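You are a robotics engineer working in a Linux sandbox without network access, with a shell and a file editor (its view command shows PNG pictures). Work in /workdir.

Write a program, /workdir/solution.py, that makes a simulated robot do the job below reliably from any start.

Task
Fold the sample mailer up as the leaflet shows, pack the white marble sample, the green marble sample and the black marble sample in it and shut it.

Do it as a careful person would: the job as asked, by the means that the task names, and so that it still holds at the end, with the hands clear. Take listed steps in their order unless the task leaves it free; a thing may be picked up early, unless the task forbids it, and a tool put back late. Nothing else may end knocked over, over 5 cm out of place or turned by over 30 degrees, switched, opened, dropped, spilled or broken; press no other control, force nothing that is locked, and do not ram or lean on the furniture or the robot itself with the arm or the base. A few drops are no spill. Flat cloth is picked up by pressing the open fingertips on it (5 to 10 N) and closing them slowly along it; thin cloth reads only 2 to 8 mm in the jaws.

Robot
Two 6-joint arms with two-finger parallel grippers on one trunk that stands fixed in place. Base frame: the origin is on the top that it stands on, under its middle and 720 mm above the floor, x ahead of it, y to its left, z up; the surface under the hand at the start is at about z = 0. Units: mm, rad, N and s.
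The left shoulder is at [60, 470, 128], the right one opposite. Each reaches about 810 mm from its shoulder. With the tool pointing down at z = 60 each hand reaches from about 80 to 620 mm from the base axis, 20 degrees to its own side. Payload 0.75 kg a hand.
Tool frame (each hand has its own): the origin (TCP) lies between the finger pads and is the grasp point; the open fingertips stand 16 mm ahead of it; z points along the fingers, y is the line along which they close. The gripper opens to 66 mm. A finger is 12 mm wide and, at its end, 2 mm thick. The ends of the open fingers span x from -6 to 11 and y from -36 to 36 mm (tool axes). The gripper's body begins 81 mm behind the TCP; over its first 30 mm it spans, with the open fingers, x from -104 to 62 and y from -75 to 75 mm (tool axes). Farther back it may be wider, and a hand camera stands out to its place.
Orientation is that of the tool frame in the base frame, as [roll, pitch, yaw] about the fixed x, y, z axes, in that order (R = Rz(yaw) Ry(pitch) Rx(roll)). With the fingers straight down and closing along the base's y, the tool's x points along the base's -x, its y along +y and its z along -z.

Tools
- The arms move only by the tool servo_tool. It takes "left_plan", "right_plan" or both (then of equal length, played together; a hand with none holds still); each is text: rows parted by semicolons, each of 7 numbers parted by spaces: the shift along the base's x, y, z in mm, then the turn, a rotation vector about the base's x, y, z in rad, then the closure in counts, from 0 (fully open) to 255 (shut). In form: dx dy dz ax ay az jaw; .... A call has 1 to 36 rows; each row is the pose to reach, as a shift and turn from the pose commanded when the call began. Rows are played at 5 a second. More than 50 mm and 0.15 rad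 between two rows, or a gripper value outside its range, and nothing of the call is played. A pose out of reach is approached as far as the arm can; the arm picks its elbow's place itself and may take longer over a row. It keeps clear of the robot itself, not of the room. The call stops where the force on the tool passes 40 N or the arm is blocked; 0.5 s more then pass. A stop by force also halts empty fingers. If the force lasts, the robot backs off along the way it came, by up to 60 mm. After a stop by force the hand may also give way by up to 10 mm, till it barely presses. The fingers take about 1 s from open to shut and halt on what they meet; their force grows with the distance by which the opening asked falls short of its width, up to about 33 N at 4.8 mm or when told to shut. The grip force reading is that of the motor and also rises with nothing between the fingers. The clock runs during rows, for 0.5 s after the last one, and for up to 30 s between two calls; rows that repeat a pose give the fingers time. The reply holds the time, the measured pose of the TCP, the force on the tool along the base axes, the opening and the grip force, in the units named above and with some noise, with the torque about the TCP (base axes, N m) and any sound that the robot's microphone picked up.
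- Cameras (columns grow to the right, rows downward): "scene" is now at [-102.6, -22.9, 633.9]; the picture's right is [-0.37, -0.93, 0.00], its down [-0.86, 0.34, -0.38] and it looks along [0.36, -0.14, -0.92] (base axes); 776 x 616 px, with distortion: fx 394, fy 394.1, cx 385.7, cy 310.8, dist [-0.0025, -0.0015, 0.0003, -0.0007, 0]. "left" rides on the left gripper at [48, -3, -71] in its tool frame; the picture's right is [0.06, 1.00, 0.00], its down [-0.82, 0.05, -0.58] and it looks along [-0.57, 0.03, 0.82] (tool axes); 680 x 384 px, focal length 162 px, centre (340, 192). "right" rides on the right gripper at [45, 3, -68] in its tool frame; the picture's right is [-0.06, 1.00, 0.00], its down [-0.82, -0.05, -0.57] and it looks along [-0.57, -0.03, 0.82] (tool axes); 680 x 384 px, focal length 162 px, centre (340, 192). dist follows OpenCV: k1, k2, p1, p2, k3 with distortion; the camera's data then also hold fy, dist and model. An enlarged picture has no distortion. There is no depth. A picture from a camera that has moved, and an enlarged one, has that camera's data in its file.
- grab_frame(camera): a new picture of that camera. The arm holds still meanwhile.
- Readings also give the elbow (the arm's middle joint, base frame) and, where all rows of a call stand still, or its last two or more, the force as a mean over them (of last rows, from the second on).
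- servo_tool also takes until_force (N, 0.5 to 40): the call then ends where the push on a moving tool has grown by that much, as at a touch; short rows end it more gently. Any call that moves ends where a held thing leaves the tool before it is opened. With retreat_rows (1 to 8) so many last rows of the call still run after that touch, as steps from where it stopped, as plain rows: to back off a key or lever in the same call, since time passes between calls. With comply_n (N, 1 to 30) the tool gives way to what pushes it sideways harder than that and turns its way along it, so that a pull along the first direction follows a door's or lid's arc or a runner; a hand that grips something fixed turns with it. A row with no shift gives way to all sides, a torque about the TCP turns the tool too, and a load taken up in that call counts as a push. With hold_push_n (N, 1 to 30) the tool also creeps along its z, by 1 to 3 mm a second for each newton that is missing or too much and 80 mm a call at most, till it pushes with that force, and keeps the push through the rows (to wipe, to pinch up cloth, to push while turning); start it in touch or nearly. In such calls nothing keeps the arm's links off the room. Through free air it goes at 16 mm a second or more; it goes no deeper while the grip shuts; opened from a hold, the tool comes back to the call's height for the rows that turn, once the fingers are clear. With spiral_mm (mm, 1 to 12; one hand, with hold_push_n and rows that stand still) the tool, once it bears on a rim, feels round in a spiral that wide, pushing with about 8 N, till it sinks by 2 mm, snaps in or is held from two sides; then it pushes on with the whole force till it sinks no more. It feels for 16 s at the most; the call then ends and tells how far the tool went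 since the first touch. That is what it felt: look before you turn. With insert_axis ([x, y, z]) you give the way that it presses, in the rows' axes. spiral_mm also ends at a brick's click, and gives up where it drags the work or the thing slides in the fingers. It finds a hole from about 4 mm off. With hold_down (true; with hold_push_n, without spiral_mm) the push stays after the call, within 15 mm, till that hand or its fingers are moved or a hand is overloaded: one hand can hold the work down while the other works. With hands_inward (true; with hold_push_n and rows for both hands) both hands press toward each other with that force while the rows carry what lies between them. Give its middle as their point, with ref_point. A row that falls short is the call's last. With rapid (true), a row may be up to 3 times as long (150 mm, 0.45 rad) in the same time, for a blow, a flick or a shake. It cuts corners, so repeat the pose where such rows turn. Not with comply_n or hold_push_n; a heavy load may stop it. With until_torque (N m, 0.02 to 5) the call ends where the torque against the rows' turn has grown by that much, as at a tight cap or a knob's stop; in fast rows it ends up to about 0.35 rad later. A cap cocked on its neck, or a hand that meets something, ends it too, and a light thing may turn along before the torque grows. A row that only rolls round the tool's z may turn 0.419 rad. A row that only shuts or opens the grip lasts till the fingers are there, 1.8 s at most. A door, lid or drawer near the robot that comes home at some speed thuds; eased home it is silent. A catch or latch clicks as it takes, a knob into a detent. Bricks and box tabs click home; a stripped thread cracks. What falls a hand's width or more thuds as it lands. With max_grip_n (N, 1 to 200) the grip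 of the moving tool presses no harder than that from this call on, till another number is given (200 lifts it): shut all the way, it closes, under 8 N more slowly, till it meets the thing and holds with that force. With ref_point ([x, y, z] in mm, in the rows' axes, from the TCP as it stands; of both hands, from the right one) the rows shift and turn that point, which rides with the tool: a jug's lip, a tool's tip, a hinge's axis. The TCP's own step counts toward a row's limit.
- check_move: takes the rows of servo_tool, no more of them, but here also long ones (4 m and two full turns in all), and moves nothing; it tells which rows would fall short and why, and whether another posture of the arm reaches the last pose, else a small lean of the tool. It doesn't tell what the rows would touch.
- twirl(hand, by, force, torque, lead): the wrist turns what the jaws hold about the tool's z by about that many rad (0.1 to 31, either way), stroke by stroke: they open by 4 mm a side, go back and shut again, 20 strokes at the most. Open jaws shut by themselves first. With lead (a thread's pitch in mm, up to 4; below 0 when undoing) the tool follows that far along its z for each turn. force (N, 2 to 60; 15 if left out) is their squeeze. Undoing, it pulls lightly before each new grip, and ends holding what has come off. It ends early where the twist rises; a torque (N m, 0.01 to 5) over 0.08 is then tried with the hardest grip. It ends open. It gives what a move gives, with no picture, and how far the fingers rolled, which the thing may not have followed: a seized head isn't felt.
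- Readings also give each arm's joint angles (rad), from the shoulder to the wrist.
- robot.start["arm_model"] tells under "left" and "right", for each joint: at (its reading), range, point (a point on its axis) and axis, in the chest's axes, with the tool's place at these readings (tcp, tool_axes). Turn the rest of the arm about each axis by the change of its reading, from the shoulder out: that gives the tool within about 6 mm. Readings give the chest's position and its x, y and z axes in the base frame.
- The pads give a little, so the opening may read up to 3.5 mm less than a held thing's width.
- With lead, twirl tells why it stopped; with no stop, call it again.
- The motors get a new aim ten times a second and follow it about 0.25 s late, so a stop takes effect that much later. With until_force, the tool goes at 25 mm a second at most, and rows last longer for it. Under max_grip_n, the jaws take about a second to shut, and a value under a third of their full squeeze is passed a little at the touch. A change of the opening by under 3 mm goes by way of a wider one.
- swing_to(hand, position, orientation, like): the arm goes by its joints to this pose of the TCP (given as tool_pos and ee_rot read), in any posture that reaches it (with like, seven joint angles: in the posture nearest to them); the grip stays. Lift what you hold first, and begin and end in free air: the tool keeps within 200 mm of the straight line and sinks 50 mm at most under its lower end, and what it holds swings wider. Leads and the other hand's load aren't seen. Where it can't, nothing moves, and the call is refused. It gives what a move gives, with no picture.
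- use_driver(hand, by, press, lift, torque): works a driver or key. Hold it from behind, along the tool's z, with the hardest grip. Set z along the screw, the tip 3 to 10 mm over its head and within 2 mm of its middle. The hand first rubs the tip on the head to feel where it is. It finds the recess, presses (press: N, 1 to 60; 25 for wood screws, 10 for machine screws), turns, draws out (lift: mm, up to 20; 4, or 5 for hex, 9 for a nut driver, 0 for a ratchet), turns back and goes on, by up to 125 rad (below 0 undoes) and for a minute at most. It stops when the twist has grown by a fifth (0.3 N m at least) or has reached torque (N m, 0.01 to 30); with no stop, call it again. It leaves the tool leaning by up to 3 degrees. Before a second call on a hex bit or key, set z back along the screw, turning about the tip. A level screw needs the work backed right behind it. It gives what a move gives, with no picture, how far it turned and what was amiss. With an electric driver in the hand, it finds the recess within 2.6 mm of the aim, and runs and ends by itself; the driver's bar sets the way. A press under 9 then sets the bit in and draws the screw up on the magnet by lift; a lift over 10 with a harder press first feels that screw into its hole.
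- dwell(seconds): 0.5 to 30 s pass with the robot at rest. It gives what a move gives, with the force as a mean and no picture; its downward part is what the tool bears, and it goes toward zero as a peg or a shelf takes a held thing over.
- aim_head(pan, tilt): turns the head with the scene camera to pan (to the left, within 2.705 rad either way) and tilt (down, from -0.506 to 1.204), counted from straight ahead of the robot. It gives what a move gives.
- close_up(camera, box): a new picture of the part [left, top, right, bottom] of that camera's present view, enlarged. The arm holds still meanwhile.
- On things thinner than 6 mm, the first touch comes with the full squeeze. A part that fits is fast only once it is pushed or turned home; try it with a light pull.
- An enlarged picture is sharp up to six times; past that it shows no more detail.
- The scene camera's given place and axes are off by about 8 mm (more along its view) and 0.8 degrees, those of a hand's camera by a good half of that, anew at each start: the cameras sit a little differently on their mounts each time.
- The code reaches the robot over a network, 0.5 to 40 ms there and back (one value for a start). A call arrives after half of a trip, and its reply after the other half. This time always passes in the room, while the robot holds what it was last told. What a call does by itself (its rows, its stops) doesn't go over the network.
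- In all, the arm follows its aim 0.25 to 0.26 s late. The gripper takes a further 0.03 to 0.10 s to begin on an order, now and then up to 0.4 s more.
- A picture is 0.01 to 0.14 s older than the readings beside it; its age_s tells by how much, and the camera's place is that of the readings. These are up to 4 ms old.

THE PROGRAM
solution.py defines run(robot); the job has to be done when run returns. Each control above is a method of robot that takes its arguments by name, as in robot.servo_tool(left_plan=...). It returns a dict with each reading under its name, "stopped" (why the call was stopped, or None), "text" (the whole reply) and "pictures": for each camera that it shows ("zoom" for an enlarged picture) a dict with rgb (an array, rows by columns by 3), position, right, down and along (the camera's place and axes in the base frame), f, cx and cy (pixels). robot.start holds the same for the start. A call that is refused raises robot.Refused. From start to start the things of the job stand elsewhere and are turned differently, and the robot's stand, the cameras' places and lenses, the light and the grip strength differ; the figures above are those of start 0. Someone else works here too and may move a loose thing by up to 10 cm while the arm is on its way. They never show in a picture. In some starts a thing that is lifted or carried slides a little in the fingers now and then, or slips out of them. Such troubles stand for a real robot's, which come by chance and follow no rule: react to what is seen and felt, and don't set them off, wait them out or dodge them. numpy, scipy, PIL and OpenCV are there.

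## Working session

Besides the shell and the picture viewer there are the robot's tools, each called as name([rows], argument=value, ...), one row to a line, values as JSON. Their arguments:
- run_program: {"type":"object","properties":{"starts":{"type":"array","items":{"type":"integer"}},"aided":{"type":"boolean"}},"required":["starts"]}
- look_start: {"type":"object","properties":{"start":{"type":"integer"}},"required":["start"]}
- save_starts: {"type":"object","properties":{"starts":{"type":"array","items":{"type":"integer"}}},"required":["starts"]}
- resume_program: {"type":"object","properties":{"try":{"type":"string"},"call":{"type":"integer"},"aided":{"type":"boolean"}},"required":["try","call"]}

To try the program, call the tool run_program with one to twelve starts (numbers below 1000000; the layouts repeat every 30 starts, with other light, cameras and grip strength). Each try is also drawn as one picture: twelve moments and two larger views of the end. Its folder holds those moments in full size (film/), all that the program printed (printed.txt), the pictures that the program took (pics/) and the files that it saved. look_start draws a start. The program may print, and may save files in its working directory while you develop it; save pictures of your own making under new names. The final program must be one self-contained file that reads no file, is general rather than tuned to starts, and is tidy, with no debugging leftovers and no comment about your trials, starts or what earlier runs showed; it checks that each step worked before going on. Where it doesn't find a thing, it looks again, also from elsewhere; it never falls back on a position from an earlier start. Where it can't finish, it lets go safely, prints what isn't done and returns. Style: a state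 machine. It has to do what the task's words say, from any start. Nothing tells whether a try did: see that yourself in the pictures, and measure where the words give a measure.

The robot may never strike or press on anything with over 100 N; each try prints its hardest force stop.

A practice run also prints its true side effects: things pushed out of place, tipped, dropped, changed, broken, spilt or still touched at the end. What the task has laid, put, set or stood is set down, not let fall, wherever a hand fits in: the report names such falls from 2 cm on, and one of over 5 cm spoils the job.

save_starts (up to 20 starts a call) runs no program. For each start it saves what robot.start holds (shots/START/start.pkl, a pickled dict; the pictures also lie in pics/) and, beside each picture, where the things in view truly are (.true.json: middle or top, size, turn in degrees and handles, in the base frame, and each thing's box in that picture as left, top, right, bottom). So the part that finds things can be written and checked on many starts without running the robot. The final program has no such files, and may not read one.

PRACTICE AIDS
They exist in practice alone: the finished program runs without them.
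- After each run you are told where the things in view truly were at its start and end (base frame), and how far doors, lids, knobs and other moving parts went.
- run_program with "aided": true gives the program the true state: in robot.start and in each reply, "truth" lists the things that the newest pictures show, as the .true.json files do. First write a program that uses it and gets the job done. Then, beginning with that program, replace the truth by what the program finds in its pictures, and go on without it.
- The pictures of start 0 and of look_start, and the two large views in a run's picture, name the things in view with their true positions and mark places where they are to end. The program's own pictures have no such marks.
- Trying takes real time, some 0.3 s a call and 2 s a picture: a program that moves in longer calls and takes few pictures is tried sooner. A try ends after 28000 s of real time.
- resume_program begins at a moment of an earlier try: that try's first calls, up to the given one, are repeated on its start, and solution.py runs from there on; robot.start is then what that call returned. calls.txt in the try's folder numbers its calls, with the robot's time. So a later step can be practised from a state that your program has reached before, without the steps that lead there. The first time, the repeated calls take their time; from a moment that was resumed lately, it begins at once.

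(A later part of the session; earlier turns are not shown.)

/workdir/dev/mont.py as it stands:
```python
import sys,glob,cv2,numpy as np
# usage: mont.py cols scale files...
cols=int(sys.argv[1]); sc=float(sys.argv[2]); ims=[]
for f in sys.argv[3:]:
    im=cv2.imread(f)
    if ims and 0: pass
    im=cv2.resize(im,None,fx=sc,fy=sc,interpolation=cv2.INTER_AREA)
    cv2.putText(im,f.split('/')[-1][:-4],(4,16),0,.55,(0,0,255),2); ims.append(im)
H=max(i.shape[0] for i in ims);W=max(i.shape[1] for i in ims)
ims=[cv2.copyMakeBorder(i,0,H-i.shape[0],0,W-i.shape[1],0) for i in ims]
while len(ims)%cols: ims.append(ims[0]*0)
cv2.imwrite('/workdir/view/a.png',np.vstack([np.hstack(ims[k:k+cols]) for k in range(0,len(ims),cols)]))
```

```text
truly, at the start (base frame, mm): sample mailer middle [137.0, -279.0, 2.0], turned -87.0 degrees; marble sample middle [316.0, -68.0, 8.0], turned 75.0 degrees; sample mailer inside top [141.0, -279.0, 3.0], turned -87.0 degrees; marble sample middle [328.0, 143.0, 8.0], turned 67.0 degrees; marble sample middle [212.0, -38.0, 8.0], turned 68.0 degrees; tumbler barrel middle [415.0, 425.0, 50.0], turned -90.0 degrees; sample mailer right lid wing middle [312.0, -370.0, 2.0], turned to 0.0 degrees (shut 90.0, open 0.0); sample mailer right back ear middle [226.0, -385.0, 2.0], turned to 0.0 degrees (shut 90.0, open 0.0); thumb nut middle [395.0, 315.0, 8.0], turned 90.0 degrees; sample mailer right inner wall middle [145.0, -461.0, 2.0], turned to 0.0 degrees (shut 90.0, open 0.0); sample mailer right wall top middle [144.0, -429.0, 2.0], turned to 0.0 degrees (shut 90.0, open 0.0); sample mailer right outer wall middle [143.0, -397.0, 2.0], turned to -0.0 degrees (shut 90.0, open 0.0); barrel lid middle [295.0, 315.0, 13.0], turned -90.0 degrees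; bearing block middle [240.0, 585.0, 14.0], turned -93.0 degrees; sample mailer lid middle [307.0, -272.0, 2.0], turned to -0.0 degrees (shut 90.0, open 0.0); tumbler frame middle [365.0, 663.0, 48.0], turned -90.0 degrees
truly, at the end (base frame, mm): sample mailer middle [137.0, -279.0, 2.0], turned -87.0 degrees; marble sample middle [316.0, -68.0, 8.0], turned 75.0 degrees; sample mailer inside top [141.0, -279.0, 3.0], turned -87.0 degrees; marble sample middle [-15.0, 260.0, 8.0], turned 95.0 degrees; marble sample middle [212.0, -38.0, 8.0], turned 68.0 degrees; barrel lid middle [295.0, 315.0, 13.0], turned -90.0 degrees; sample mailer right lid wing middle [312.0, -370.0, 2.0], turned to 0.0 degrees (shut 90.0, open 0.0); sample mailer right back ear middle [226.0, -385.0, 2.0], turned to 0.0 degrees (shut 90.0, open 0.0); tumbler barrel middle [415.0, 425.0, 50.0], turned -90.0 degrees; sample mailer right wall top middle [144.0, -429.0, 2.0], turned to 0.0 degrees (shut 90.0, open 0.0); sample mailer right outer wall middle [143.0, -397.0, 2.0], turned to -0.0 degrees (shut 90.0, open 0.0); thumb nut middle [395.0, 315.0, 8.0], turned 90.0 degrees; bearing block middle [240.0, 585.0, 14.0], turned -93.0 degrees; sample mailer right inner wall middle [145.0, -461.0, 2.0], turned to 0.0 degrees (shut 90.0, open 0.0); sample mailer lid middle [307.0, -272.0, 2.0], turned to -0.0 degrees (shut 90.0, open 0.0); sample mailer back wall middle [223.0, -276.0, 2.0], turned to -0.0 degrees (shut 90.0, open 0.0)
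truly, parts that move: sample mailer right lid wing turns from 90 (shut) to 0 (open) degrees: 0 at the start, 0 to 0 on the way, 0 at the end; sample mailer right back ear turns from 90 (shut) to 0 (open) degrees: 0 at the start, 0 to 0 on the way, 0 at the end; sample mailer right inner wall turns from 90 (shut) to 0 (open) degrees: 0 at the start, 0 to 0 on the way, 0 at the end; sample mailer right wall top turns from 90 (shut) to 0 (open) degrees: 0 at the start, 0 to 0 on the way, 0 at the end; sample mailer right outer wall turns from 90 (shut) to 0 (open) degrees: -0 at the start, -0 to -0 on the way, -0 at the end; sample mailer lid turns from 90 (shut) to 0 (open) degrees: -0 at the start, -0 to -0 on the way, -0 at the end; sample mailer back wall turns from 90 (shut) to 0 (open) degrees: -0 at the start, -0 to -0 on the way, -0 at the end; sample mailer left inner wall turns from 90 (shut) to 0 (open) degrees: 0 at the start, 0 to 0 on the way, 0 at the end
Not done: making room for the mailer; sliding the blank between the arms; calibrating the arms; raising the front wall; raising the back wall; turning the mailer square; folding the ears in; rolling and locking the side walls; packing the samples; bending the tuck flap; shutting the lid (it did not take).

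start 68: the program ran to its end; ended at 289 s after 214 calls; force stops 1, the hardest at 40 N; side effects: none; picture: runs/056_start68/film.png
truly, at the start (base frame, mm): sample mailer middle [200.0, -262.0, 2.0], turned -85.0 degrees; marble sample middle [264.0, -31.0, 8.0], turned 39.0 degrees; sample mailer inside top [204.0, -261.0, 3.0], turned -85.0 degrees; marble sample middle [401.0, -93.0, 8.0], turned -7.0 degrees; marble sample middle [259.0, 165.0, 8.0], turned -79.0 degrees; sample mailer left inner wall middle [185.0, -80.0, 2.0], turned to 0.0 degrees (shut 90.0, open 0.0); sample mailer left back ear middle [274.0, -145.0, 2.0], turned to 0.0 degrees (shut 90.0, open 0.0); sample mailer left wall top middle [187.0, -112.0, 2.0], turned to 0.0 degrees (shut 90.0, open 0.0); sample mailer left lid wing middle [361.0, -150.0, 2.0], turned to 0.0 degrees (shut 90.0, open 0.0); sample mailer left outer wall middle [190.0, -144.0, 2.0], turned to -0.0 degrees (shut 90.0, open 0.0); sample mailer right lid wing middle [378.0, -345.0, 2.0], turned to 0.0 degrees (shut 90.0, open 0.0); sample mailer right back ear middle [293.0, -364.0, 2.0], turned to 0.0 degrees (shut 90.0, open 0.0); sample mailer lid middle [369.0, -248.0, 2.0], turned to -0.0 degrees (shut 90.0, open 0.0); sample mailer back wall middle [285.0, -254.0, 2.0], turned to -0.0 degrees (shut 90.0, open 0.0); sample mailer right outer wall middle [209.0, -379.0, 2.0], turned to -0.0 degrees (shut 90.0, open 0.0); sample mailer right wall top middle [212.0, -411.0, 2.0], turned to 0.0 degrees (shut 90.0, open 0.0)
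truly, at the end (base frame, mm): sample mailer middle [200.0, -263.0, 2.0], turned -85.0 degrees; marble sample middle [352.0, -67.0, 8.0], turned 41.0 degrees; sample mailer inside top [204.0, -262.0, 3.0], turned -85.0 degrees; marble sample middle [408.0, -92.0, 8.0], turned -8.0 degrees; marble sample middle [-3.0, 250.0, 8.0], turned -93.0 degrees; barrel lid middle [295.0, 315.0, 13.0], turned -90.0 degrees; sample mailer right back ear middle [293.0, -366.0, 2.0], turned to 0.0 degrees (shut 90.0, open 0.0); tumbler barrel middle [415.0, 425.0, 50.0], turned -90.0 degrees; sample mailer right wall top middle [212.0, -412.0, 2.0], turned to -0.0 degrees (shut 90.0, open 0.0); sample mailer right inner wall middle [214.0, -444.0, 2.0], turned to -0.0 degrees (shut 90.0, open 0.0); sample mailer right outer wall middle [209.0, -380.0, 2.0], turned to -0.0 degrees (shut 90.0, open 0.0); bearing block middle [240.0, 585.0, 14.0], turned -93.0 degrees; sample mailer right lid wing middle [378.0, -347.0, 2.0], turned to 0.0 degrees (shut 90.0, open 0.0); thumb nut middle [395.0, 315.0, 8.0], turned 90.0 degrees; sample mailer right front ear middle [125.0, -379.0, 2.0], turned to -0.0 degrees (shut 90.0, open 0.0); sample mailer back wall middle [285.0, -256.0, 2.0], turned to 0.0 degrees (shut 90.0, open 0.0)
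truly, parts that move: sample mailer left inner wall turns from 90 (shut) to 0 (open) degrees: 0 at the start, 0 to 0 on the way, -0 at the end; sample mailer left back ear turns from 90 (shut) to 0 (open) degrees: 0 at the start, 0 to 0 on the way, 0 at the end; sample mailer left wall top turns from 90 (shut) to 0 (open) degrees: 0 at the start, -0.1 to 0 on the way, -0.1 at the end; sample mailer left lid wing turns from 90 (shut) to 0 (open) degrees: 0 at the start, 0 to 0 on the way, 0 at the end; sample mailer left outer wall turns from 90 (shut) to 0 (open) degrees: -0 at the start, -0 to 0.1 on the way, 0.1 at the end; sample mailer right lid wing turns from 90 (shut) to 0 (open) degrees: 0 at the start, 0 to 0 on the way, 0 at the end; sample mailer right back ear turns from 90 (shut) to 0 (open) degrees: 0 at the start, 0 to 0 on the way, 0 at the end; sample mailer lid turns from 90 (shut) to 0 (open) degrees: -0 at the start, -0 to -0 on the way, 0 at the end
Not done: making room for the mailer; sliding the blank between the arms; calibrating the arms; raising the front wall; raising the back wall; turning the mailer square; folding the ears in; rolling and locking the side walls; packing the samples; bending the tuck flap; shutting the lid (a sample is not where it was seen).

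start 69: the program ran to its end; ended at 1123 s after 628 calls; force stops 0; side effects: none; picture: runs/056_start69/film.png
truly, at the start (base frame, mm): sample mailer middle [185.0, -263.0, 2.0], turned -123.0 degrees; marble sample middle [194.0, 81.0, 8.0], turned 9.0 degrees; sample mailer inside top [189.0, -265.0, 3.0], turned -123.0 degrees; marble sample middle [247.0, -27.0, 8.0], turned 71.0 degrees; marble sample middle [332.0, 53.0, 8.0], turned 104.0 degrees; sample mailer left inner wall middle [285.0, -111.0, 2.0], turned to 0.0 degrees (shut 90.0, open 0.0); sample mailer left wall top middle [267.0, -137.0, 2.0], turned to 0.0 degrees (shut 90.0, open 0.0); sample mailer left outer wall middle [250.0, -164.0, 2.0], turned to -0.0 degrees (shut 90.0, open 0.0); sample mailer left front ear middle [175.0, -125.0, 2.0], turned to -0.0 degrees (shut 90.0, open 0.0); sample mailer left back ear middle [316.0, -217.0, 2.0], turned to 0.0 degrees (shut 90.0, open 0.0); sample mailer lid middle [327.0, -355.0, 2.0], turned to -0.0 degrees (shut 90.0, open 0.0); sample mailer back wall middle [257.0, -310.0, 2.0], turned to 0.0 degrees (shut 90.0, open 0.0); sample mailer right lid wing middle [274.0, -438.0, 2.0], turned to 0.0 degrees (shut 90.0, open 0.0); sample mailer right back ear middle [196.0, -401.0, 2.0], turned to 0.0 degrees (shut 90.0, open 0.0); sample mailer tuck flap middle [394.0, -399.0, 2.0], turned to -0.0 degrees (shut 90.0, open 0.0); sample mailer left lid wing middle [382.0, -274.0, 2.0], turned to 0.0 degrees (shut 90.0, open 0.0)
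truly, at the end (base frame, mm): sample mailer middle [207.0, 6.0, 2.0], turned -91.0 degrees; sample mailer inside top [211.0, 6.0, 3.0], turned -91.0 degrees; barrel lid middle [295.0, 315.0, 13.0], turned -90.0 degrees; tumbler barrel middle [415.0, 425.0, 50.0], turned -90.0 degrees; bearing block middle [240.0, 585.0, 14.0], turned -93.0 degrees; thumb nut middle [395.0, 315.0, 8.0], turned 90.0 degrees; bearing block middle [240.0, 645.0, 14.0], turned -80.0 degrees; sample mailer left wall top middle [208.0, 91.0, 60.0], turned to 81.5 degrees (shut 90.0, open 0.0); bearing block middle [240.0, 705.0, 14.0], turned -98.0 degrees; sample mailer left outer wall middle [208.0, 95.0, 31.0], turned to 89.6 degrees (shut 90.0, open 0.0); tumbler frame middle [365.0, 663.0, 48.0], turned -90.0 degrees; sample mailer left inner wall middle [208.0, 88.0, 32.0], turned to 97.8 degrees (shut 90.0, open 0.0); sample mailer left front ear middle [175.0, 92.0, 31.0], turned to 89.5 degrees (shut 90.0, open 0.0); sample mailer left lid wing middle [211.0, 81.0, 36.0], turned to 95.0 degrees (shut 90.0, open 0.0); sample mailer right wall top middle [206.0, -79.0, 60.0], turned to 80.5 degrees (shut 90.0, open 0.0); sample mailer right outer wall middle [206.0, -82.0, 31.0], turned to 89.6 degrees (shut 90.0, open 0.0)
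truly, parts that move: sample mailer left inner wall turns from 90 (shut) to 0 (open) degrees: 0 at the start, 0 to 109.7 on the way, 97.8 at the end; sample mailer left wall top turns from 90 (shut) to 0 (open) degrees: 0 at the start, -0.2 to 96.4 on the way, 81.5 at the end; sample mailer left outer wall turns from 90 (shut) to 0 (open) degrees: -0 at the start, -0.1 to 90 on the way, 89.6 at the end; sample mailer left front ear turns from 90 (shut) to 0 (open) degrees: -0 at the start, -15.4 to 131.9 on the way, 89.5 at the end; sample mailer left back ear turns from 90 (shut) to 0 (open) degrees: 0 at the start, -25 to 135.7 on the way, 89.5 at the end; sample mailer lid turns from 90 (shut) to 0 (open) degrees: -0 at the start, -0.1 to 94.3 on the way, 94.2 at the end; sample mailer back wall turns from 90 (shut) to 0 (open) degrees: 0 at the start, 0 to 147 on the way, 88.2 at the end; sample mailer right lid wing turns from 90 (shut) to 0 (open) degrees: 0 at the start, -1.5 to 158.6 on the way, 94.8 at the end
The mailer is folded, packed and shut.

start 70: the program ran to its end; ended at 1069 s after 619 calls; force stops 1, the hardest at 40 N; side effects: mailer leaflet on the floor; mailer right side is still touched; mailer right roll is still touched; mailer right inner is still touched; picture: runs/056_start70/film.png
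truly, at the start (base frame, mm): sample mailer middle [133.0, -282.0, 2.0], turned -85.0 degrees; marble sample middle [186.0, -36.0, 8.0], turned -23.0 degrees; sample mailer inside top [137.0, -281.0, 3.0], turned -85.0 degrees; marble sample middle [299.0, 44.0, 8.0], turned 48.0 degrees; marble sample middle [145.0, 108.0, 8.0], turned -71.0 degrees; sample mailer left lid wing middle [294.0, -170.0, 2.0], turned to 0.0 degrees (shut 90.0, open 0.0); sample mailer left back ear middle [208.0, -165.0, 2.0], turned to 0.0 degrees (shut 90.0, open 0.0); sample mailer left inner wall middle [118.0, -101.0, 2.0], turned to 0.0 degrees (shut 90.0, open 0.0); sample mailer right lid wing middle [310.0, -366.0, 2.0], turned to 0.0 degrees (shut 90.0, open 0.0); sample mailer left wall top middle [120.0, -132.0, 2.0], turned to 0.0 degrees (shut 90.0, open 0.0); sample mailer left outer wall middle [123.0, -165.0, 2.0], turned to -0.0 degrees (shut 90.0, open 0.0); sample mailer right back ear middle [226.0, -384.0, 2.0], turned to 0.0 degrees (shut 90.0, open 0.0); sample mailer lid middle [302.0, -268.0, 2.0], turned to -0.0 degrees (shut 90.0, open 0.0); sample mailer tuck flap middle [381.0, -261.0, 2.0], turned to -0.0 degrees (shut 90.0, open 0.0); leaflet middle [561.0, -265.0, 133.0], turned -79.0 degrees; sample mailer back wall middle [218.0, -275.0, 2.0], turned to -0.0 degrees (shut 90.0, open 0.0)
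truly, at the end (base frame, mm): sample mailer middle [276.0, -447.0, 139.0], turned 90.0 degrees; marble sample middle [119.0, 269.0, 8.0], turned -90.0 degrees; sample mailer inside top [272.0, -448.0, 140.0], turned 90.0 degrees; marble sample middle [60.0, 269.0, 8.0], turned 91.0 degrees; marble sample middle [1.0, 273.0, 8.0], turned -90.0 degrees; sample mailer right outer wall middle [275.0, -403.0, 247.0], turned to 18.9 degrees (shut 90.0, open 0.0); sample mailer right inner wall middle [274.0, -427.0, 279.0], turned to 105.8 degrees (shut 90.0, open 0.0); sample mailer right wall top middle [275.0, -399.0, 279.0], turned to -1.6 degrees (shut 90.0, open 0.0); sample mailer right front ear middle [313.0, -437.0, 233.0], turned to 82.9 degrees (shut 90.0, open 0.0); sample mailer right back ear middle [238.0, -433.0, 234.0], turned to 75.9 degrees (shut 90.0, open 0.0); sample mailer right lid wing middle [197.0, -501.0, 276.0], turned to 0.1 degrees (shut 90.0, open 0.0); sample mailer front wall middle [337.0, -474.0, 153.0], turned to 77.9 degrees (shut 90.0, open 0.0); sample mailer back wall middle [214.0, -471.0, 151.0], turned to 80.6 degrees (shut 90.0, open 0.0); sample mailer lid middle [197.0, -544.0, 188.0], turned to -0.3 degrees (shut 90.0, open 0.0); sample mailer left back ear middle [236.0, -516.0, 68.0], turned to 66.9 degrees (shut 90.0, open 0.0); sample mailer tuck flap middle [180.0, -614.0, 223.0], turned to -0.2 degrees (shut 90.0, open 0.0)
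truly, parts that move: sample mailer left lid wing turns from 90 (shut) to 0 (open) degrees: 0 at the start, 0 to 0.3 on the way, 0.2 at the end; sample mailer left back ear turns from 90 (shut) to 0 (open) degrees: 0 at the start, -21.9 to 117.5 on the way, 66.9 at the end; sample mailer left inner wall turns from 90 (shut) to 0 (open) degrees: 0 at the start, 0 to 0.3 on the way, 0.1 at the end; sample mailer right lid wing turns from 90 (shut) to 0 (open) degrees: 0 at the start, 0 to 0.2 on the way, 0.1 at the end; sample mailer left wall top turns from 90 (shut) to 0 (open) degrees: 0 at the start, -0.2 to 0.2 on the way, 0.1 at the end; sample mailer left outer wall turns from 90 (shut) to 0 (open) degrees: -0 at the start, -0 to 18.1 on the way, 5.4 at the end; sample mailer right back ear turns from 90 (shut) to 0 (open) degrees: 0 at the start, -21.9 to 130.8 on the way, 75.9 at the end; sample mailer lid turns from 90 (shut) to 0 (open) degrees: -0 at the start, -0.3 to 10.3 on the way, -0.3 at the end
Not done: rolling and locking the side walls; packing the samples; bending the tuck flap; shutting the lid (the left hand has no hold on the front wall).

start 71: the program ran to its end; ended at 1127 s after 637 calls; force stops 1, the hardest at 40 N; side effects: none; picture: runs/056_start71/film.png
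truly, at the start (base frame, mm): sample mailer middle [98.0, -298.0, 2.0], turned -86.0 degrees; marble sample middle [264.0, -32.0, 8.0], turned 88.0 degrees; sample mailer inside top [102.0, -298.0, 3.0], turned -86.0 degrees; marble sample middle [328.0, 62.0, 8.0], turned -142.0 degrees; marble sample middle [353.0, -52.0, 8.0], turned 77.0 degrees; tumbler barrel middle [415.0, 425.0, 50.0], turned -90.0 degrees; sample mailer right lid wing middle [275.0, -385.0, 2.0], turned to 0.0 degrees (shut 90.0, open 0.0); leaflet middle [498.0, -245.0, 133.0], turned -89.0 degrees; sample mailer lid middle [268.0, -287.0, 2.0], turned to -0.0 degrees (shut 90.0, open 0.0); sample mailer tuck flap middle [348.0, -281.0, 2.0], turned to -0.0 degrees (shut 90.0, open 0.0); thumb nut middle [395.0, 315.0, 8.0], turned 90.0 degrees; sample mailer right back ear middle [190.0, -402.0, 2.0], turned to 0.0 degrees (shut 90.0, open 0.0); sample mailer back wall middle [184.0, -292.0, 2.0], turned to -0.0 degrees (shut 90.0, open 0.0); barrel lid middle [295.0, 315.0, 13.0], turned -90.0 degrees; bearing block middle [240.0, 585.0, 14.0], turned -93.0 degrees; sample mailer left lid wing middle [262.0, -189.0, 2.0], turned to 0.0 degrees (shut 90.0, open 0.0)
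truly, at the end (base frame, mm): sample mailer middle [231.0, 7.0, 2.0], turned -88.0 degrees; sample mailer inside top [235.0, 7.0, 3.0], turned -88.0 degrees; barrel lid middle [295.0, 315.0, 13.0], turned -90.0 degrees; tumbler barrel middle [415.0, 425.0, 50.0], turned -90.0 degrees; bearing block middle [240.0, 585.0, 14.0], turned -93.0 degrees; thumb nut middle [395.0, 315.0, 8.0], turned 90.0 degrees; leaflet middle [501.0, -245.0, 133.0], turned -89.0 degrees; bearing block middle [240.0, 645.0, 14.0], turned -80.0 degrees; sample mailer left wall top middle [229.0, 92.0, 60.0], turned to 80.5 degrees (shut 90.0, open 0.0); bearing block middle [240.0, 705.0, 14.0], turned -98.0 degrees; sample mailer left outer wall middle [228.0, 95.0, 31.0], turned to 89.6 degrees (shut 90.0, open 0.0); tumbler frame middle [365.0, 663.0, 48.0], turned -90.0 degrees; sample mailer left inner wall middle [229.0, 88.0, 32.0], turned to 98.7 degrees (shut 90.0, open 0.0); sample mailer left front ear middle [196.0, 91.0, 30.0], turned to 89.5 degrees (shut 90.0, open 0.0); sample mailer left lid wing middle [233.0, 82.0, 36.0], turned to 94.8 degrees (shut 90.0, open 0.0); sample mailer right wall top middle [234.0, -79.0, 60.0], turned to 80.9 degrees (shut 90.0, open 0.0)
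truly, parts that move: sample mailer right lid wing turns from 90 (shut) to 0 (open) degrees: 0 at the start, 0 to 156.3 on the way, 92.8 at the end; sample mailer lid turns from 90 (shut) to 0 (open) degrees: -0 at the start, -0.1 to 95 on the way, 94.9 at the end; sample mailer tuck flap turns from 90 (shut) to 0 (open) degrees: -0 at the start, -9.4 to 104.3 on the way, 84.2 at the end; sample mailer right back ear turns from 90 (shut) to 0 (open) degrees: 0 at the start, -22.2 to 133.7 on the way, 89.5 at the end; sample mailer back wall turns from 90 (shut) to 0 (open) degrees: -0 at the start, -0 to 146 on the way, 87.5 at the end; sample mailer left lid wing turns from 90 (shut) to 0 (open) degrees: 0 at the start, 0 to 159.2 on the way, 94.8 at the end; sample mailer right outer wall turns from 90 (shut) to 0 (open) degrees: -0 at the start, -0.1 to 90 on the way, 89.6 at the end; sample mailer right inner wall turns from 90 (shut) to 0 (open) degrees: 0 at the start, 0 to 110.6 on the way, 98.3 at the end
The mailer is folded, packed and shut.

start 72: the program ran to its end; ended at 531 s after 345 calls; force stops 4, the hardest at 40 N; side effects: none; picture: runs/056_start72/film.png
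truly, at the start (base frame, mm): sample mailer middle [76.0, -232.0, 2.0], turned -107.0 degrees; marble sample middle [140.0, 18.0, 8.0], turned -151.0 degrees; sample mailer inside top [79.0, -234.0, 3.0], turned -107.0 degrees; marble sample middle [283.0, 76.0, 8.0], turned 125.0 degrees; marble sample middle [452.0, 37.0, 8.0], turned 167.0 degrees; leaflet middle [520.0, -271.0, 133.0], turned -86.0 degrees; sample mailer left inner wall middle [129.0, -59.0, 2.0], turned to 0.0 degrees (shut 90.0, open 0.0); sample mailer left back ear middle [188.0, -152.0, 2.0], turned to 0.0 degrees (shut 90.0, open 0.0); sample mailer left lid wing middle [267.0, -188.0, 2.0], turned to 0.0 degrees (shut 90.0, open 0.0); sample mailer tuck flap middle [314.0, -306.0, 2.0], turned to -0.0 degrees (shut 90.0, open 0.0); sample mailer left wall top middle [119.0, -89.0, 2.0], turned to 0.0 degrees (shut 90.0, open 0.0); sample mailer left outer wall middle [110.0, -120.0, 2.0], turned to -0.0 degrees (shut 90.0, open 0.0); sample mailer right lid wing middle [210.0, -376.0, 2.0], turned to 0.0 degrees (shut 90.0, open 0.0); sample mailer lid middle [238.0, -282.0, 2.0], turned to -0.0 degrees (shut 90.0, open 0.0); sample mailer left front ear middle [27.0, -103.0, 2.0], turned to -0.0 degrees (shut 90.0, open 0.0); sample mailer back wall middle [157.0, -258.0, 2.0], turned to -0.0 degrees (shut 90.0, open 0.0)
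truly, at the end (base frame, mm): sample mailer middle [188.0, 38.0, 2.0], turned -52.0 degrees; marble sample middle [121.0, 274.0, 8.0], turned 91.0 degrees; sample mailer inside top [192.0, 41.0, 3.0], turned -52.0 degrees; marble sample middle [3.0, 274.0, 8.0], turned 91.0 degrees; marble sample middle [62.0, 273.0, 8.0], turned -88.0 degrees; barrel lid middle [295.0, 315.0, 13.0], turned -90.0 degrees; tumbler barrel middle [415.0, 425.0, 50.0], turned -90.0 degrees; bearing block middle [240.0, 585.0, 14.0], turned -93.0 degrees; thumb nut middle [395.0, 315.0, 8.0], turned 90.0 degrees; sample mailer left lid wing middle [262.0, 221.0, 2.0], turned to 0.2 degrees (shut 90.0, open 0.0); bearing block middle [240.0, 645.0, 14.0], turned -80.0 degrees; sample mailer left back ear middle [187.0, 177.0, 2.0], turned to 0.3 degrees (shut 90.0, open 0.0); leaflet middle [520.0, -271.0, 133.0], turned -86.0 degrees; sample mailer left inner wall middle [76.0, 181.0, 2.0], turned to -0.0 degrees (shut 90.0, open 0.0); sample mailer tuck flap middle [385.0, 192.0, 2.0], turned to 0.0 degrees (shut 90.0, open 0.0); sample mailer left wall top middle [96.0, 156.0, 2.0], turned to 0.0 degrees (shut 90.0, open 0.0)
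truly, parts that move: sample mailer left inner wall turns from 90 (shut) to 0 (open) degrees: 0 at the start, 0 to 0 on the way, -0 at the end; sample mailer left back ear turns from 90 (shut) to 0 (open) degrees: 0 at the start, 0 to 0.3 on the way, 0.3 at the end; sample mailer left lid wing turns from 90 (shut) to 0 (open) degrees: 0 at the start, 0 to 0.2 on the way, 0.2 at the end; sample mailer tuck flap turns from 90 (shut) to 0 (open) degrees: -0 at the start, -0 to 0.3 on the way, 0 at the end; sample mailer left wall top turns from 90 (shut) to 0 (open) degrees: 0 at the start, 0 to 0 on the way, 0 at the end; sample mailer left outer wall turns from 90 (shut) to 0 (open) degrees: -0 at the start, -0 to 0.1 on the way, 0.1 at the end; sample mailer right lid wing turns from 90 (shut) to 0 (open) degrees: 0 at the start, -0.1 to 0.3 on the way, 0.2 at the end; sample mailer lid turns from 90 (shut) to 0 (open) degrees: -0 at the start, -0 to -0 on the way, 0 at the end
Not done: raising the front wall; raising the back wall; turning the mailer square; folding the ears in; rolling and locking the side walls; packing the samples; bending the tuck flap; shutting the lid (a hand was stopped: stopped in row 8 (right hand): the force on the tool passed its limit at 40 N (the readings are from after the stop); the commanded pose is now the measured one).
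```

```bash
cd /workdir; for s in 62 66 67 68; do dev/L 056_start$s 0 2000 175 | grep -v '^#[0-9]* t[0-9]* true' | awk 'NR>3' | head -17; done
```

```text
#6 t4 samples green 0.94 (231.6 56.4 136.3) black 0.89 (123.4 27.3 39.9) white 0.89 (469 3.5 56.3) black 0.76 (75.7 385.9 0.9)
#6 t4 STATE clear_table cpu 3
#7 t4 samples green 0.94 (231.6 56.5 136.2) black 0.89 (123.6 26.9 39.6) white 0.88 (469.2 3.4 55.8) black 0.76 (73.9 385.4 0.4)
#9 t12 samples black 0.94 (110 16.2 40.7) green 0.79 (219 49.9 138.6) black 0.72 (316 90.2 33.9) black 0.72 (200.4 -29 59.1)
#9 t12 FAILED look_closely:1263<pick:1269<park:1320<clear_table:1351 a sample is not where it was seen
#14 t19 STATE clear_table cpu 6
#15 t19 samples green 0.94 (231.5 56.5 136.2) black 0.89 (123.6 26.9 39.6) white 0.88 (469.2 3.4 56.6) black 0.73 (76.1 386 1.2)
#17 t24 samples black 0.94 (110 16.3 41.1) green 0.78 (219.5 49.6 138.7) black 0.72 (316.1 91.2 33.7) black 0.70 (200.1 -29.3 59)
#17 t24 FAILED look_closely:1263<pick:1269<park:1320<clear_table:1351 a sample is not where it was seen
#22 t31 STATE clear_table cpu 7
#23 t31 samples green 0.94 (231.5 56.5 136.2) white 0.88 (469.2 3.4 56.6) black 0.88 (123.5 27.5 40.3) black 0.78 (75.2 385.8 1.5)
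#25 t36 samples black 0.94 (109.7 16 40.9) green 0.78 (219.1 50 138.4) black 0.71 (200 -29.4 59) black 0.70 (316 90.4 33.2)
#25 t36 FAILED look_closely:1263<pick:1269<park:1320<clear_table:1351 a sample is not where it was seen
#30 t43 STATE clear_table cpu 9
#31 t43 samples green 0.94 (231.4 56.7 136.2) white 0.89 (469.1 3.4 56.5) black 0.89 (123.6 27.6 40.3) black 0.73 (74.7 385.5 1.3)
#33 t48 samples black 0.94 (110 15.7 41.5) green 0.78 (219.7 49.2 139.3) black 0.73 (316.3 93 33.6) black 0.70 (200.3 -28 58.8)
#33 t48 FAILED look_closely:1263<pick:1269<park:1320<clear_table:1351 a sample is not where it was seen
#6 t4 samples green 0.95 (227.5 144.9 95.6) white 0.93 (165.1 44.3 163.1) black 0.89 (264.6 -33.3 115.9)
#6 t4 STATE clear_table cpu 3
#7 t4 samples green 0.95 (227.5 144.9 95.4) white 0.93 (165.2 44.3 163.3) black 0.89 (264.8 -33.6 114.3)
#9 t13 samples green 0.87 (253 141.4 88.5) black 0.72 (161.3 83.4 90.8) black 0.71 (311.8 87.7 119.3)
#11 t14 samples green 0.91 (250.4 143 89.7) black 0.82 (316.1 102.6 112.6) black 0.72 (180.4 105.6 64.8)
#32 t40 STATE clear_table cpu 6
#33 t40 samples white 0.94 (165.2 44.3 163.3) green 0.92 (-31.7 271.9 97.9) black 0.89 (264.8 -33.6 114.3)
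#35 t45 samples green 0.81 (0.6 258.1 89.8)
#37 t47 samples green 0.89 (-1.7 264.4 89.7) black 0.82 (63.6 220.4 114.6)
#56 t72 STATE clear_table cpu 8
#57 t72 samples white 0.94 (165.1 44.5 163.2) green 0.92 (-30.7 273.3 97.4) black 0.89 (264.9 -33.8 114.3)
#59 t78 samples green 0.82 (1.4 259.4 89.5)
#61 t79 samples green 0.89 (-0.4 265.3 89.6) black 0.83 (65.9 221.4 114.4)
#83 t106 STATE clear_table cpu 11
#84 t106 samples white 0.94 (165.2 44.3 163.3) green 0.92 (-30.6 273.7 97.9) black 0.88 (265 -33.3 115.3)
#86 t111 samples green 0.82 (1.8 260.1 90.1)
#88 t113 samples green 0.88 (-0.7 266.8 90.1) black 0.83 (67.5 223 115.3)
#6 t4 samples green 0.94 (312.7 136.6 67.5) black 0.88 (202.1 -41.5 69.5) white 0.86 (304.5 -71 76.6)
#6 t4 STATE clear_table cpu 3
#7 t4 samples green 0.93 (312.6 136.5 67.1) black 0.89 (202.1 -41.3 69.2) white 0.86 (304.5 -71 76.6)
#9 t12 samples green 0.93 (331.1 151.7 63.1) black 0.78 (216 114.1 43.8)
#11 t14 samples green 0.95 (330.3 152 63.4) black 0.71 (249.3 148.9 39.5)
#29 t37 STATE clear_table cpu 5
#30 t37 samples green 0.94 (-22 249.4 94.7) black 0.89 (202 -41.3 68.7) white 0.86 (305 -70.6 76.4)
#32 t43 samples green 0.89 (-0 262.6 89.8) black 0.78 (59.6 195.1 121)
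#34 t45 samples green 0.91 (-3.5 264.1 89.5) black 0.83 (63.8 223.2 115.1)
#52 t68 STATE clear_table cpu 8
#53 t68 samples green 0.93 (-22.6 250.1 95.4) black 0.88 (202.4 -41.3 69.2) white 0.86 (305 -71.2 76)
#55 t74 samples green 0.88 (-1.5 262.9 89.9) black 0.78 (59.8 197.1 121.5)
#57 t76 samples green 0.91 (-3.9 264.6 90.8) black 0.83 (63.1 222.8 115.1)
#75 t99 STATE clear_table cpu 10
#76 t99 samples green 0.94 (-22.7 251.4 94.5) black 0.89 (202 -41.6 68.7) white 0.86 (304.7 -70.8 76.3)
#78 t106 samples green 0.89 (-0.4 264.6 89.6) black 0.78 (59.4 196.6 119.7)
#80 t108 samples green 0.92 (-4 266.1 89.9) black 0.82 (64.7 224.8 115)
#6 t5 samples white 0.94 (271.8 -25.9 38.7) green 0.93 (411.1 -87.1 173.9) black 0.93 (266.7 172.4 101.9)
#6 t5 STATE clear_table cpu 3
#7 t5 samples white 0.94 (271.6 -25.7 38.9) green 0.93 (410.9 -87.2 174.2) black 0.92 (267 172.7 101.7)
#9 t12 samples black 0.91 (257.3 173.9 104) black 0.74 (365.3 143.2 132.9)
#11 t13 samples black 0.93 (259.7 175.8 104.2) black 0.80 (343.4 158.3 134.6)
#28 t36 STATE clear_table cpu 5
#29 t36 samples white 0.94 (271.7 -26 38.8) green 0.93 (410.8 -87.3 173.9) black 0.92 (1.3 256.5 89.1)
#31 t41 samples white 0.85 (255.3 -22.5 39.9) black 0.72 (253 75.3 68.3)
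#33 t43 samples white 0.91 (258.4 -22 40.3) white 0.91 (258.2 -22.1 40.9)
#51 t65 !! set_down:1295<park:1327<clear_table:1351 stopped in row 1 (left hand): force at 40 N 
#67 t88 STATE clear_table cpu 8
#68 t88 samples white 0.93 (268.4 -24.6 40.3) green 0.92 (410.8 -87.1 174.4) black 0.92 (1.5 256.8 88.7)
#70 t96 samples white 0.92 (332.8 -36.6 45.5) black 0.75 (298.7 -124.4 117.5)
#70 t96 FAILED look_closely:1263<pick:1269<park:1320<clear_table:1351 a sample is not where it was seen
#75 t105 STATE clear_table cpu 10
#76 t105 samples white 0.94 (341.3 -39.9 42.2) green 0.93 (411 -87.2 174) black 0.93 (1.5 256.8 88.7)
#78 t110 samples white 0.93 (324.6 -37.7 43.6) black 0.73 (308 55.2 120.9)
```

```bash
cd /workdir; dev/T 056_start68 33 66 165 | cut -d' ' -f1,3- | sed 's/<clear_table:1351//'; dev/L 056_start68 76 2000 175 | grep -v STATE | cut -c1-150 | head -24
```

```text
#33 look_closely:1259<pick:1271<park:1320 grab_frame
#34 pick:1272<park:1320 | l [72.9 231.9 27] e[-1 -0.4 -0.4] F[-1 0 2] g57.7
#35 pick:1274<park:1320 | l [72.9 231.9 7] e[-1.3 -0.7 0.3] F[0 -0 0] g57.7
#36 pick:1275<park:1320 | l [72.9 231.9 4.5] e[-1.2 -0.8 2.3] F[-1 -1 9] g58.2
#37 pick:1276<park:1320 | l [72.9 231.9 10.8] e[-0.4 1.1 0.1] F[-0 -0 -2] g58.0
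#38 pick:1277<park:1320 | l [72.9 231.9 10.8] e[-0.5 0.1 0.8] F[-0 2 3] g34.6
#39 park:1323 | l [16.8 422.5 42] e[1.6 -0.1 -0.8] F[2 -3 -2] g34.6
#40 set_down:1290<park:1327 | l [-107 528.9 42] e[-0.2 -1.2 -0.3] F[1 -3 -3] g34.5
#41 set_down:1292<park:1327 | l [-107 528.9 17] e[-1.5 -0.2 0.6] F[0 -1 -0] g34.5
#42 set_down:1293<park:1327 | l [-107 528.9 17] e[-0.4 -0.7 0.1] F[0 -2 1] g34.5
#43 set_down:1295<park:1327 | l [-107 528.9 14.5] e[0.2 -0.5 0.7] F[-1 1 4] g34.5
#44 set_down:1295<park:1327 | l [-107 528.9 12] e[0.1 -0.8 2] F[-0 1 9] g34.5
#45 set_down:1295<park:1327 | l [-107 528.9 9.5] e[1 -0.9 2.7] F[2 3 16] g34.6
#46 set_down:1295<park:1327 | l [-107 528.9 7] e[1 -1.3 3.9] F[2 4 21] g34.4
#47 set_down:1295<park:1327 | l [-107 528.9 4.5] e[1.1 -1.7 5.4] F[1 6 25] g34.4
#48 set_down:1295<park:1327 | l [-107 528.9 2] e[0.9 -2.2 6.2] F[2 6 25] g34.3
#49 set_down:1295<park:1327 | l [-107 528.9 -0.5] e[1 -3.1 6.7] F[3 5 28] g34.9
#50 set_down:1295<park:1327 | l [-107 528.9 -3] e[1 -3.8 6.7] F[2 6 32] g34.9
#51 set_down:1295<park:1327 | l [-106.1 524.9 4] e[0 0 0] F[0 -2 2] g34.6
#52 set_down:1290<let_go:1205 | l [72.9 231.9 95] e[-1.8 -2.9 -1.3] F[-1 5 -3] g34.6
#53 set_down:1292<let_go:1205 | l [72.9 231.9 17] e[-1.2 -4.2 0.5] F[-0 -1 -0] g34.6
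#54 set_down:1293<let_go:1205 | l [72.9 231.9 17] e[-0.9 -0.5 0.4] F[2 -6 -2] g34.6
#55 set_down:1295<let_go:1205 | l [72.9 231.9 14.5] e[-1.2 0.2 -1.3] F[-1 -0 -0] g34.6
#56 set_down:1295<let_go:1205 | l [72.9 231.9 12] e[-1 0.1 -0.9] F[-0 -2 0] g34.6
#57 set_down:1295<let_go:1205 | l [72.9 231.9 9.5] e[-0.2 -0.6 1.2] F[-2 4 0] g34.4
#58 set_down:1295<let_go:1205 | l [72.9 231.9 7] e[0.4 -1.4 1.9] F[-1 1 2] g34.5
#59 set_down:1295<let_go:1205 | l [72.9 231.9 4.5] e[0.3 -1.4 4.2] F[0 -0 4] g34.5
#60 set_down:1295<let_go:1205 | l [72.9 231.9 2] e[0.3 -1.4 6.5] F[-2 0 9] g34.5
#61 set_down:1296<let_go:1205 | l [73.2 230.5 8.5] e[1.9 1.6 0.5] F[-1 4 1] g50.2
#62 set_down:1298<let_go:1205 | l [73.2 230.5 32.5] e[1.2 1.1 2.5] F[-0 0 -2] g50.2
#63 let_go:1205 | l [74.4 231.6 35] e[0.1 -0.9 1.4] F[0 3 2] g66.1
#64 let_go:1205 | l [80.4 235.9 94.6] e[1.8 0.5 1.3] F[-0 -0 -1] g66.1
#65 let_go:1205 | l [82.2 236.4 130] e[-0.2 0.3 2.8] F[-0 -0 -2] g66.1
#66 let_go:1205 | l [75.7 652.5 200] e[0.9 0.1 1.8] F[1 -1 1] g66.1
/workdir/runs/056_start68
#76 t105 samples white 0.94 (341.3 -39.9 42.2) green 0.93 (411 -87.2 174) black 0.93 (1.5 256.8 88.7)
#76 t105 true (333 -45 42) (401 -93 -7) (-3 250 -93)
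#78 t110 samples white 0.93 (324.6 -37.7 43.6) black 0.73 (308 55.2 120.9)
#78 t110 true (333 -45 42) (401 -93 -7) (-3 250 -93)
#80 t112 samples white 0.95 (327 -36.2 44)
#80 t112 true (333 -45 42) (401 -93 -7) (-3 250 -93)
#85 t118 FAILED pick:1279<park:1320<clear_table:1351 the fingers missed the white sample
#91 t125 samples black 0.92 (1.6 256.7 88.8) white 0.86 (355.1 -54.9 42.2) green 0.82 (410.9 -87.3 174.4)
#91 t125 true (346 -60 42) (401 -93 -7) (-3 250 -93)
#93 t130 samples white 0.82 (346.8 -69 41.7)
#93 t130 true (346 -60 42) (401 -93 -7) (-3 250 -93)
#95 t132 samples white 0.81 (348.1 -68.3 41.3)
#95 t132 true (346 -60 42) (401 -93 -7) (-3 250 -93)
#102 t139 FAILED pick:1279<park:1320<clear_table:1351 the fingers missed the white sample
#108 t146 samples black 0.93 (1.5 256.6 88.8) white 0.86 (355.1 -54.9 42.2) green 0.82 (411.8 -86.8 174.2)
#108 t146 true (346 -60 42) (402 -92 -7) (-3 250 -93)
#110 t151 samples white 0.84 (347 -69.3 41.3)
#110 t151 true (346 -60 42) (402 -92 -7) (-3 250 -93)
#112 t153 samples white 0.81 (347.7 -68.3 40.7)
#112 t153 true (346 -60 42) (402 -92 -7) (-3 250 -93)
#117 t159 FAILED pick:1279<park:1320<clear_table:1351 the fingers missed the white sample
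#123 t166 samples black 0.92 (1.5 256.8 88.7) white 0.86 (355 -55 42.9) green 0.82 (412.5 -86.6 174.2)
#123 t166 true (346 -60 42) (402 -92 -7) (-3 250 -93)
```

```bash
cd /workdir; dev/T 056_start68 77 103 165 | cut -d' ' -f1,3- | sed 's/<clear_table:1351//' | grep -v let_go; python3 - <<'E'
import glob
print(sorted(glob.glob('/workdir/runs/056_start68/pics/*.png'))[8:30])
E
```

```text
#77 pick:1268<park:1320 | l [154.1 218.9 61.9] e[-1.5 2.7 -5.5] F[-2 4 0] g58.3
#78 look_closely:1259<pick:1269<park:1320 grab_frame
#79 pick:1270<park:1320 | l [137.5 211 31] e[1 0.3 -0.8] F[0 0 1] g58.3
#80 look_closely:1259<pick:1271<park:1320 grab_frame
#81 pick:1272<park:1320 | l [140 212.4 27] e[-1.4 -0.8 -0.9] F[1 -1 1] g58.3
#82 pick:1274<park:1320 | l [140 212.4 7] e[-0.9 -0.8 3] F[-1 2 9] g58.8
#83 pick:1275<park:1320 | l [140 212.4 4.5] e[-0.8 -0.9 5.5] F[-1 2 12] g58.6
#84 pick:1276<park:1320 | l [140 212.4 14] e[-1 -1 2] F[-0 -2 -1] g58.6
#85 pick:1277<park:1320 | l [140 212.4 14] e[1.4 -2.4 5.4] F[-1 2 4] g0.0
#91 clear_table:1348 close_up
#92 pick:1268<park:1320 | r [172.2 195.7 62.6] e[-2.5 -0.3 -4.3] F[-3 -3 0] g58.0
#93 look_closely:1259<pick:1269<park:1320 grab_frame
#94 pick:1270<park:1320 | r [157.2 178 31] e[0.8 2.1 0.3] F[4 3 -0] g58.0
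#95 look_closely:1259<pick:1271<park:1320 grab_frame
#96 pick:1272<park:1320 | r [158.5 178.5 27] e[-0.4 0.6 -2.7] F[-1 0 0] g58.0
#97 pick:1273<park:1320 | r [158.5 178.5 27] e[1.1 1.4 3.1] F[3 4 -0] g58.0
#98 pick:1273<park:1320 | r [158.5 178.5 27] e[-0.2 -0.1 0.4] F[1 0 1] g58.0
#99 pick:1274<park:1320 | r [158.5 178.5 7] e[1.1 1.6 11.9] F[-3 -2 15] g58.0
#100 pick:1275<park:1320 | r [158.5 178.5 4.5] e[1.4 2 14.3] F[-3 -2 18] g58.1
#101 pick:1276<park:1320 | r [158.5 178.5 22.8] e[1 0.6 2.6] F[0 -0 -2] g58.0
#102 pick:1277<park:1320 | r [158.5 178.5 22.8] e[-0.8 -1 -0.9] F[-1 -2 0] g0.2
['/workdir/runs/056_start68/pics/012_left.png', '/workdir/runs/056_start68/pics/034_zoom.png', '/workdir/runs/056_start68/pics/037_left.png', '/workdir/runs/056_start68/pics/039_left.png', '/workdir/runs/056_start68/pics/082_zoom.png', '/workdir/runs/056_start68/pics/085_left.png', '/workdir/runs/056_start68/pics/092_zoom.png', '/workdir/runs/056_start68/pics/095_left.png', '/workdir/runs/056_start68/pics/097_left.png', '/workdir/runs/056_start68/pics/110_zoom.png', '/workdir/runs/056_start68/pics/112_right.png', '/workdir/runs/056_start68/pics/115_right.png', '/workdir/runs/056_start68/pics/129_zoom.png', '/workdir/runs/056_start68/pics/132_right.png', '/workdir/runs/056_start68/pics/134_right.png', '/workdir/runs/056_start68/pics/146_zoom.png', '/workdir/runs/056_start68/pics/149_right.png', '/workdir/runs/056_start68/pics/151_right.png', '/workdir/runs/056_start68/pics/163_zoom.png', '/workdir/runs/056_start68/pics/166_right.png', '/workdir/runs/056_start68/pics/168_right.png', '/workdir/runs/056_start68/pics/180_zoom.png']
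```

```bash
cd /workdir; P=runs/056_start68/pics; python3 dev/mont.py 2 0.8 $P/095_left.png $P/097_left.png $P/112_right.png $P/115_right.png
```

```text
(no output)
```

View /workdir/view/a.png

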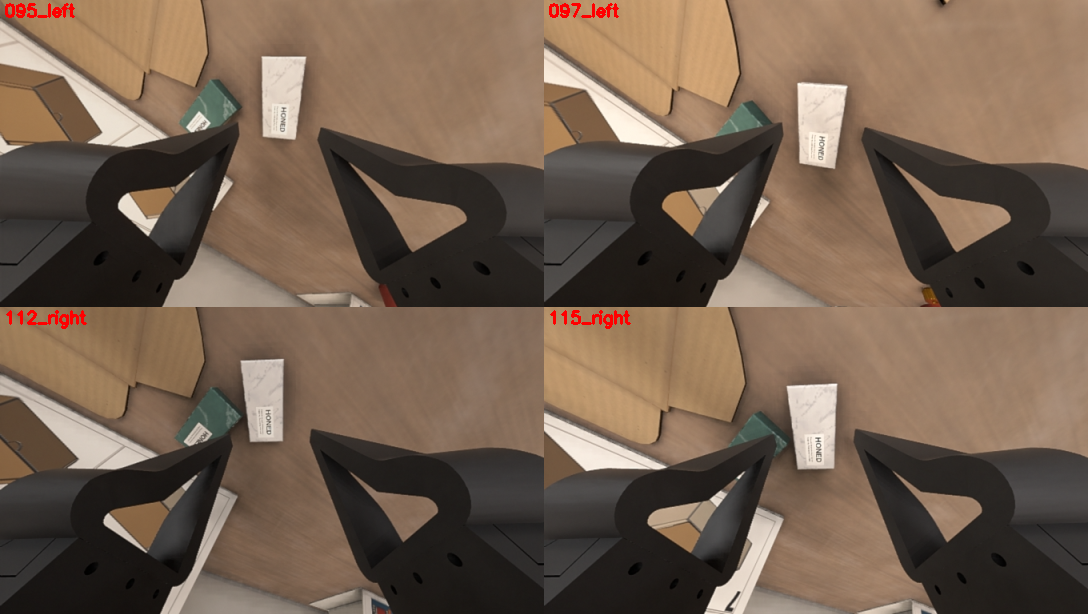

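```bash
cd /workdir; for s in 60 61 70 72; do dev/L 056_start$s 0 2000 200 | grep -E 'FAILED|!!|runs|MOVED' | cut -c1-190 | head -7; done; for s in 64 65 69 71; do dev/L 056_start$s 0 2000 200 | grep -E 'FAILED|!!|runs|MOVED' | grep -v click | cut -c1-160 | head -5; done
```

```text
/workdir/runs/056_start60
#493 t860 !! lock_side:1588<side_walls:1508 stopped in row 6 (right hand): force at 40 N 
#514 t904 !! roll_side:1581<side_walls:1505 stopped in row 5 (right hand): force at 40 N 
#543 t969 !! roll_side:1581<side_walls:1505 stopped in row 5 (right hand): force at 40 N 
#557 t997 !! grip_tuck_flap:1543<side_walls:1503 left hand out of reach, approached as far as the arm can: row 7 (row 7: joint 5 at its end (1 is at the shoulder); short by 5 mm and 0.052 ra
#559 t999 !! let_go:1205 left hand out of reach, approached as far as the arm can: row 1 (row 1: joint 5 at its end (1 is at the shoulder); short by 35 mm and 0.017 rad)
/workdir/runs/056_start61
#67 t90 FAILED pick:1279<park:1320<clear_table:1351 the fingers missed the green sample
#249 t362 !! front_wall:1395 stopped in row 8 (right hand): force at 40 N 
#406 t656 !! slide:1246<turn_mailer:1455 left hand out of reach, approached as far as the arm can: row 11 (row 11: the arm would meet the robot's body; short by 11 mm and 0.017 rad)
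#418 t674 !! slide:1246<turn_mailer:1455 left hand out of reach, approached as far as the arm can: row 11 (row 11: the arm would meet the robot's body; short by 9 mm and 0.017 rad)
#419 t675 !! let_go:1205 left hand out of reach, approached as far as the arm can: row 1 (row 1: the arm would meet the robot's body; short by 11 mm and 0.035 rad)
#430 t693 !! slide:1246<turn_mailer:1455 left hand out of reach, approached as far as the arm can: row 11 (row 11: the arm would meet the robot's body; short by 9 mm and 0.017 rad)
/workdir/runs/056_start70
#11 t15 FAILED look_closely:1263<pick:1271<park:1320<clear_table:1351 a sample is not where it was seen
#49 t66 FAILED look_closely:1263<pick:1271<park:1320<clear_table:1351 a sample is not where it was seen
#154 t202 MOVED leaflet [ 561. -265. 133.] [ 563. -264. 133.]
#505 t858 !! lock_side:1588<side_walls:1508 stopped in row 8 (right hand): force at 40 N 
#568 t974 !! side_walls:1510 heard: thud
#578 t989 FAILED check_pinch:1229<grip_front_wall:1528<recentre:1516<side_walls:1493 the left hand has no hold on the front wall
/workdir/runs/056_start72
#38 t50 FAILED look_closely:1263<pick:1271<park:1320<clear_table:1351 a sample is not where it was seen
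#50 t72 FAILED look_closely:1263<pick:1271<park:1320<clear_table:1351 a sample is not where it was seen
#87 t129 FAILED look_closely:1263<pick:1271<park:1320<clear_table:1351 a sample is not where it was seen
#246 t356 !! front_wall:1395 stopped in row 9 (right hand): force at 40 N 
#267 t390 !! front_wall:1395 stopped in row 8 (right hand): force at 40 N 
#288 t425 !! front_wall:1395 stopped in row 9 (right hand): force at 40 N 
/workdir/runs/056_start64
#12 t17 FAILED look_closely:1263<pick:1271<park:1320<clear_table:1351 a sample is not where it was seen
#24 t39 FAILED look_closely:1263<pick:1271<park:1320<clear_table:1351 a sample is not where it was seen
#252 t376 MOVED barrel lid [295. 265. 13.] [294. 267. 13.]
#266 t390 MOVED barrel lid [294. 267. 13.] [294. 269. 13.]
/workdir/runs/056_start65
#623 t1079 !! follow:1708<close_lid:1715<lid:1692 stopped in row 25 (right hand): the held thing left the tool; the commanded pose is now the measured one
#624 t1080 !! follow:1708<close_lid:1715<lid:1692 stopped in row 1 (right hand): the held thing left the tool; the commanded pose is now the measured one
#625 t1081 !! follow:1708<close_lid:1715<lid:1692 stopped in row 1 (right hand): the held thing left the tool; the commanded pose is now the measured one
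#626 t1082 !! follow:1708<close_lid:1715<lid:1692 stopped in row 1 (right hand): the held thing left the tool; the commanded pose is now the measured one
/workdir/runs/056_start69
/workdir/runs/056_start71
#138 t178 MOVED leaflet [ 498. -245. 133.] [ 501. -245. 133.]
#194 t274 !! front_wall:1395 stopped in row 8 (right hand): force at 40 N 
```

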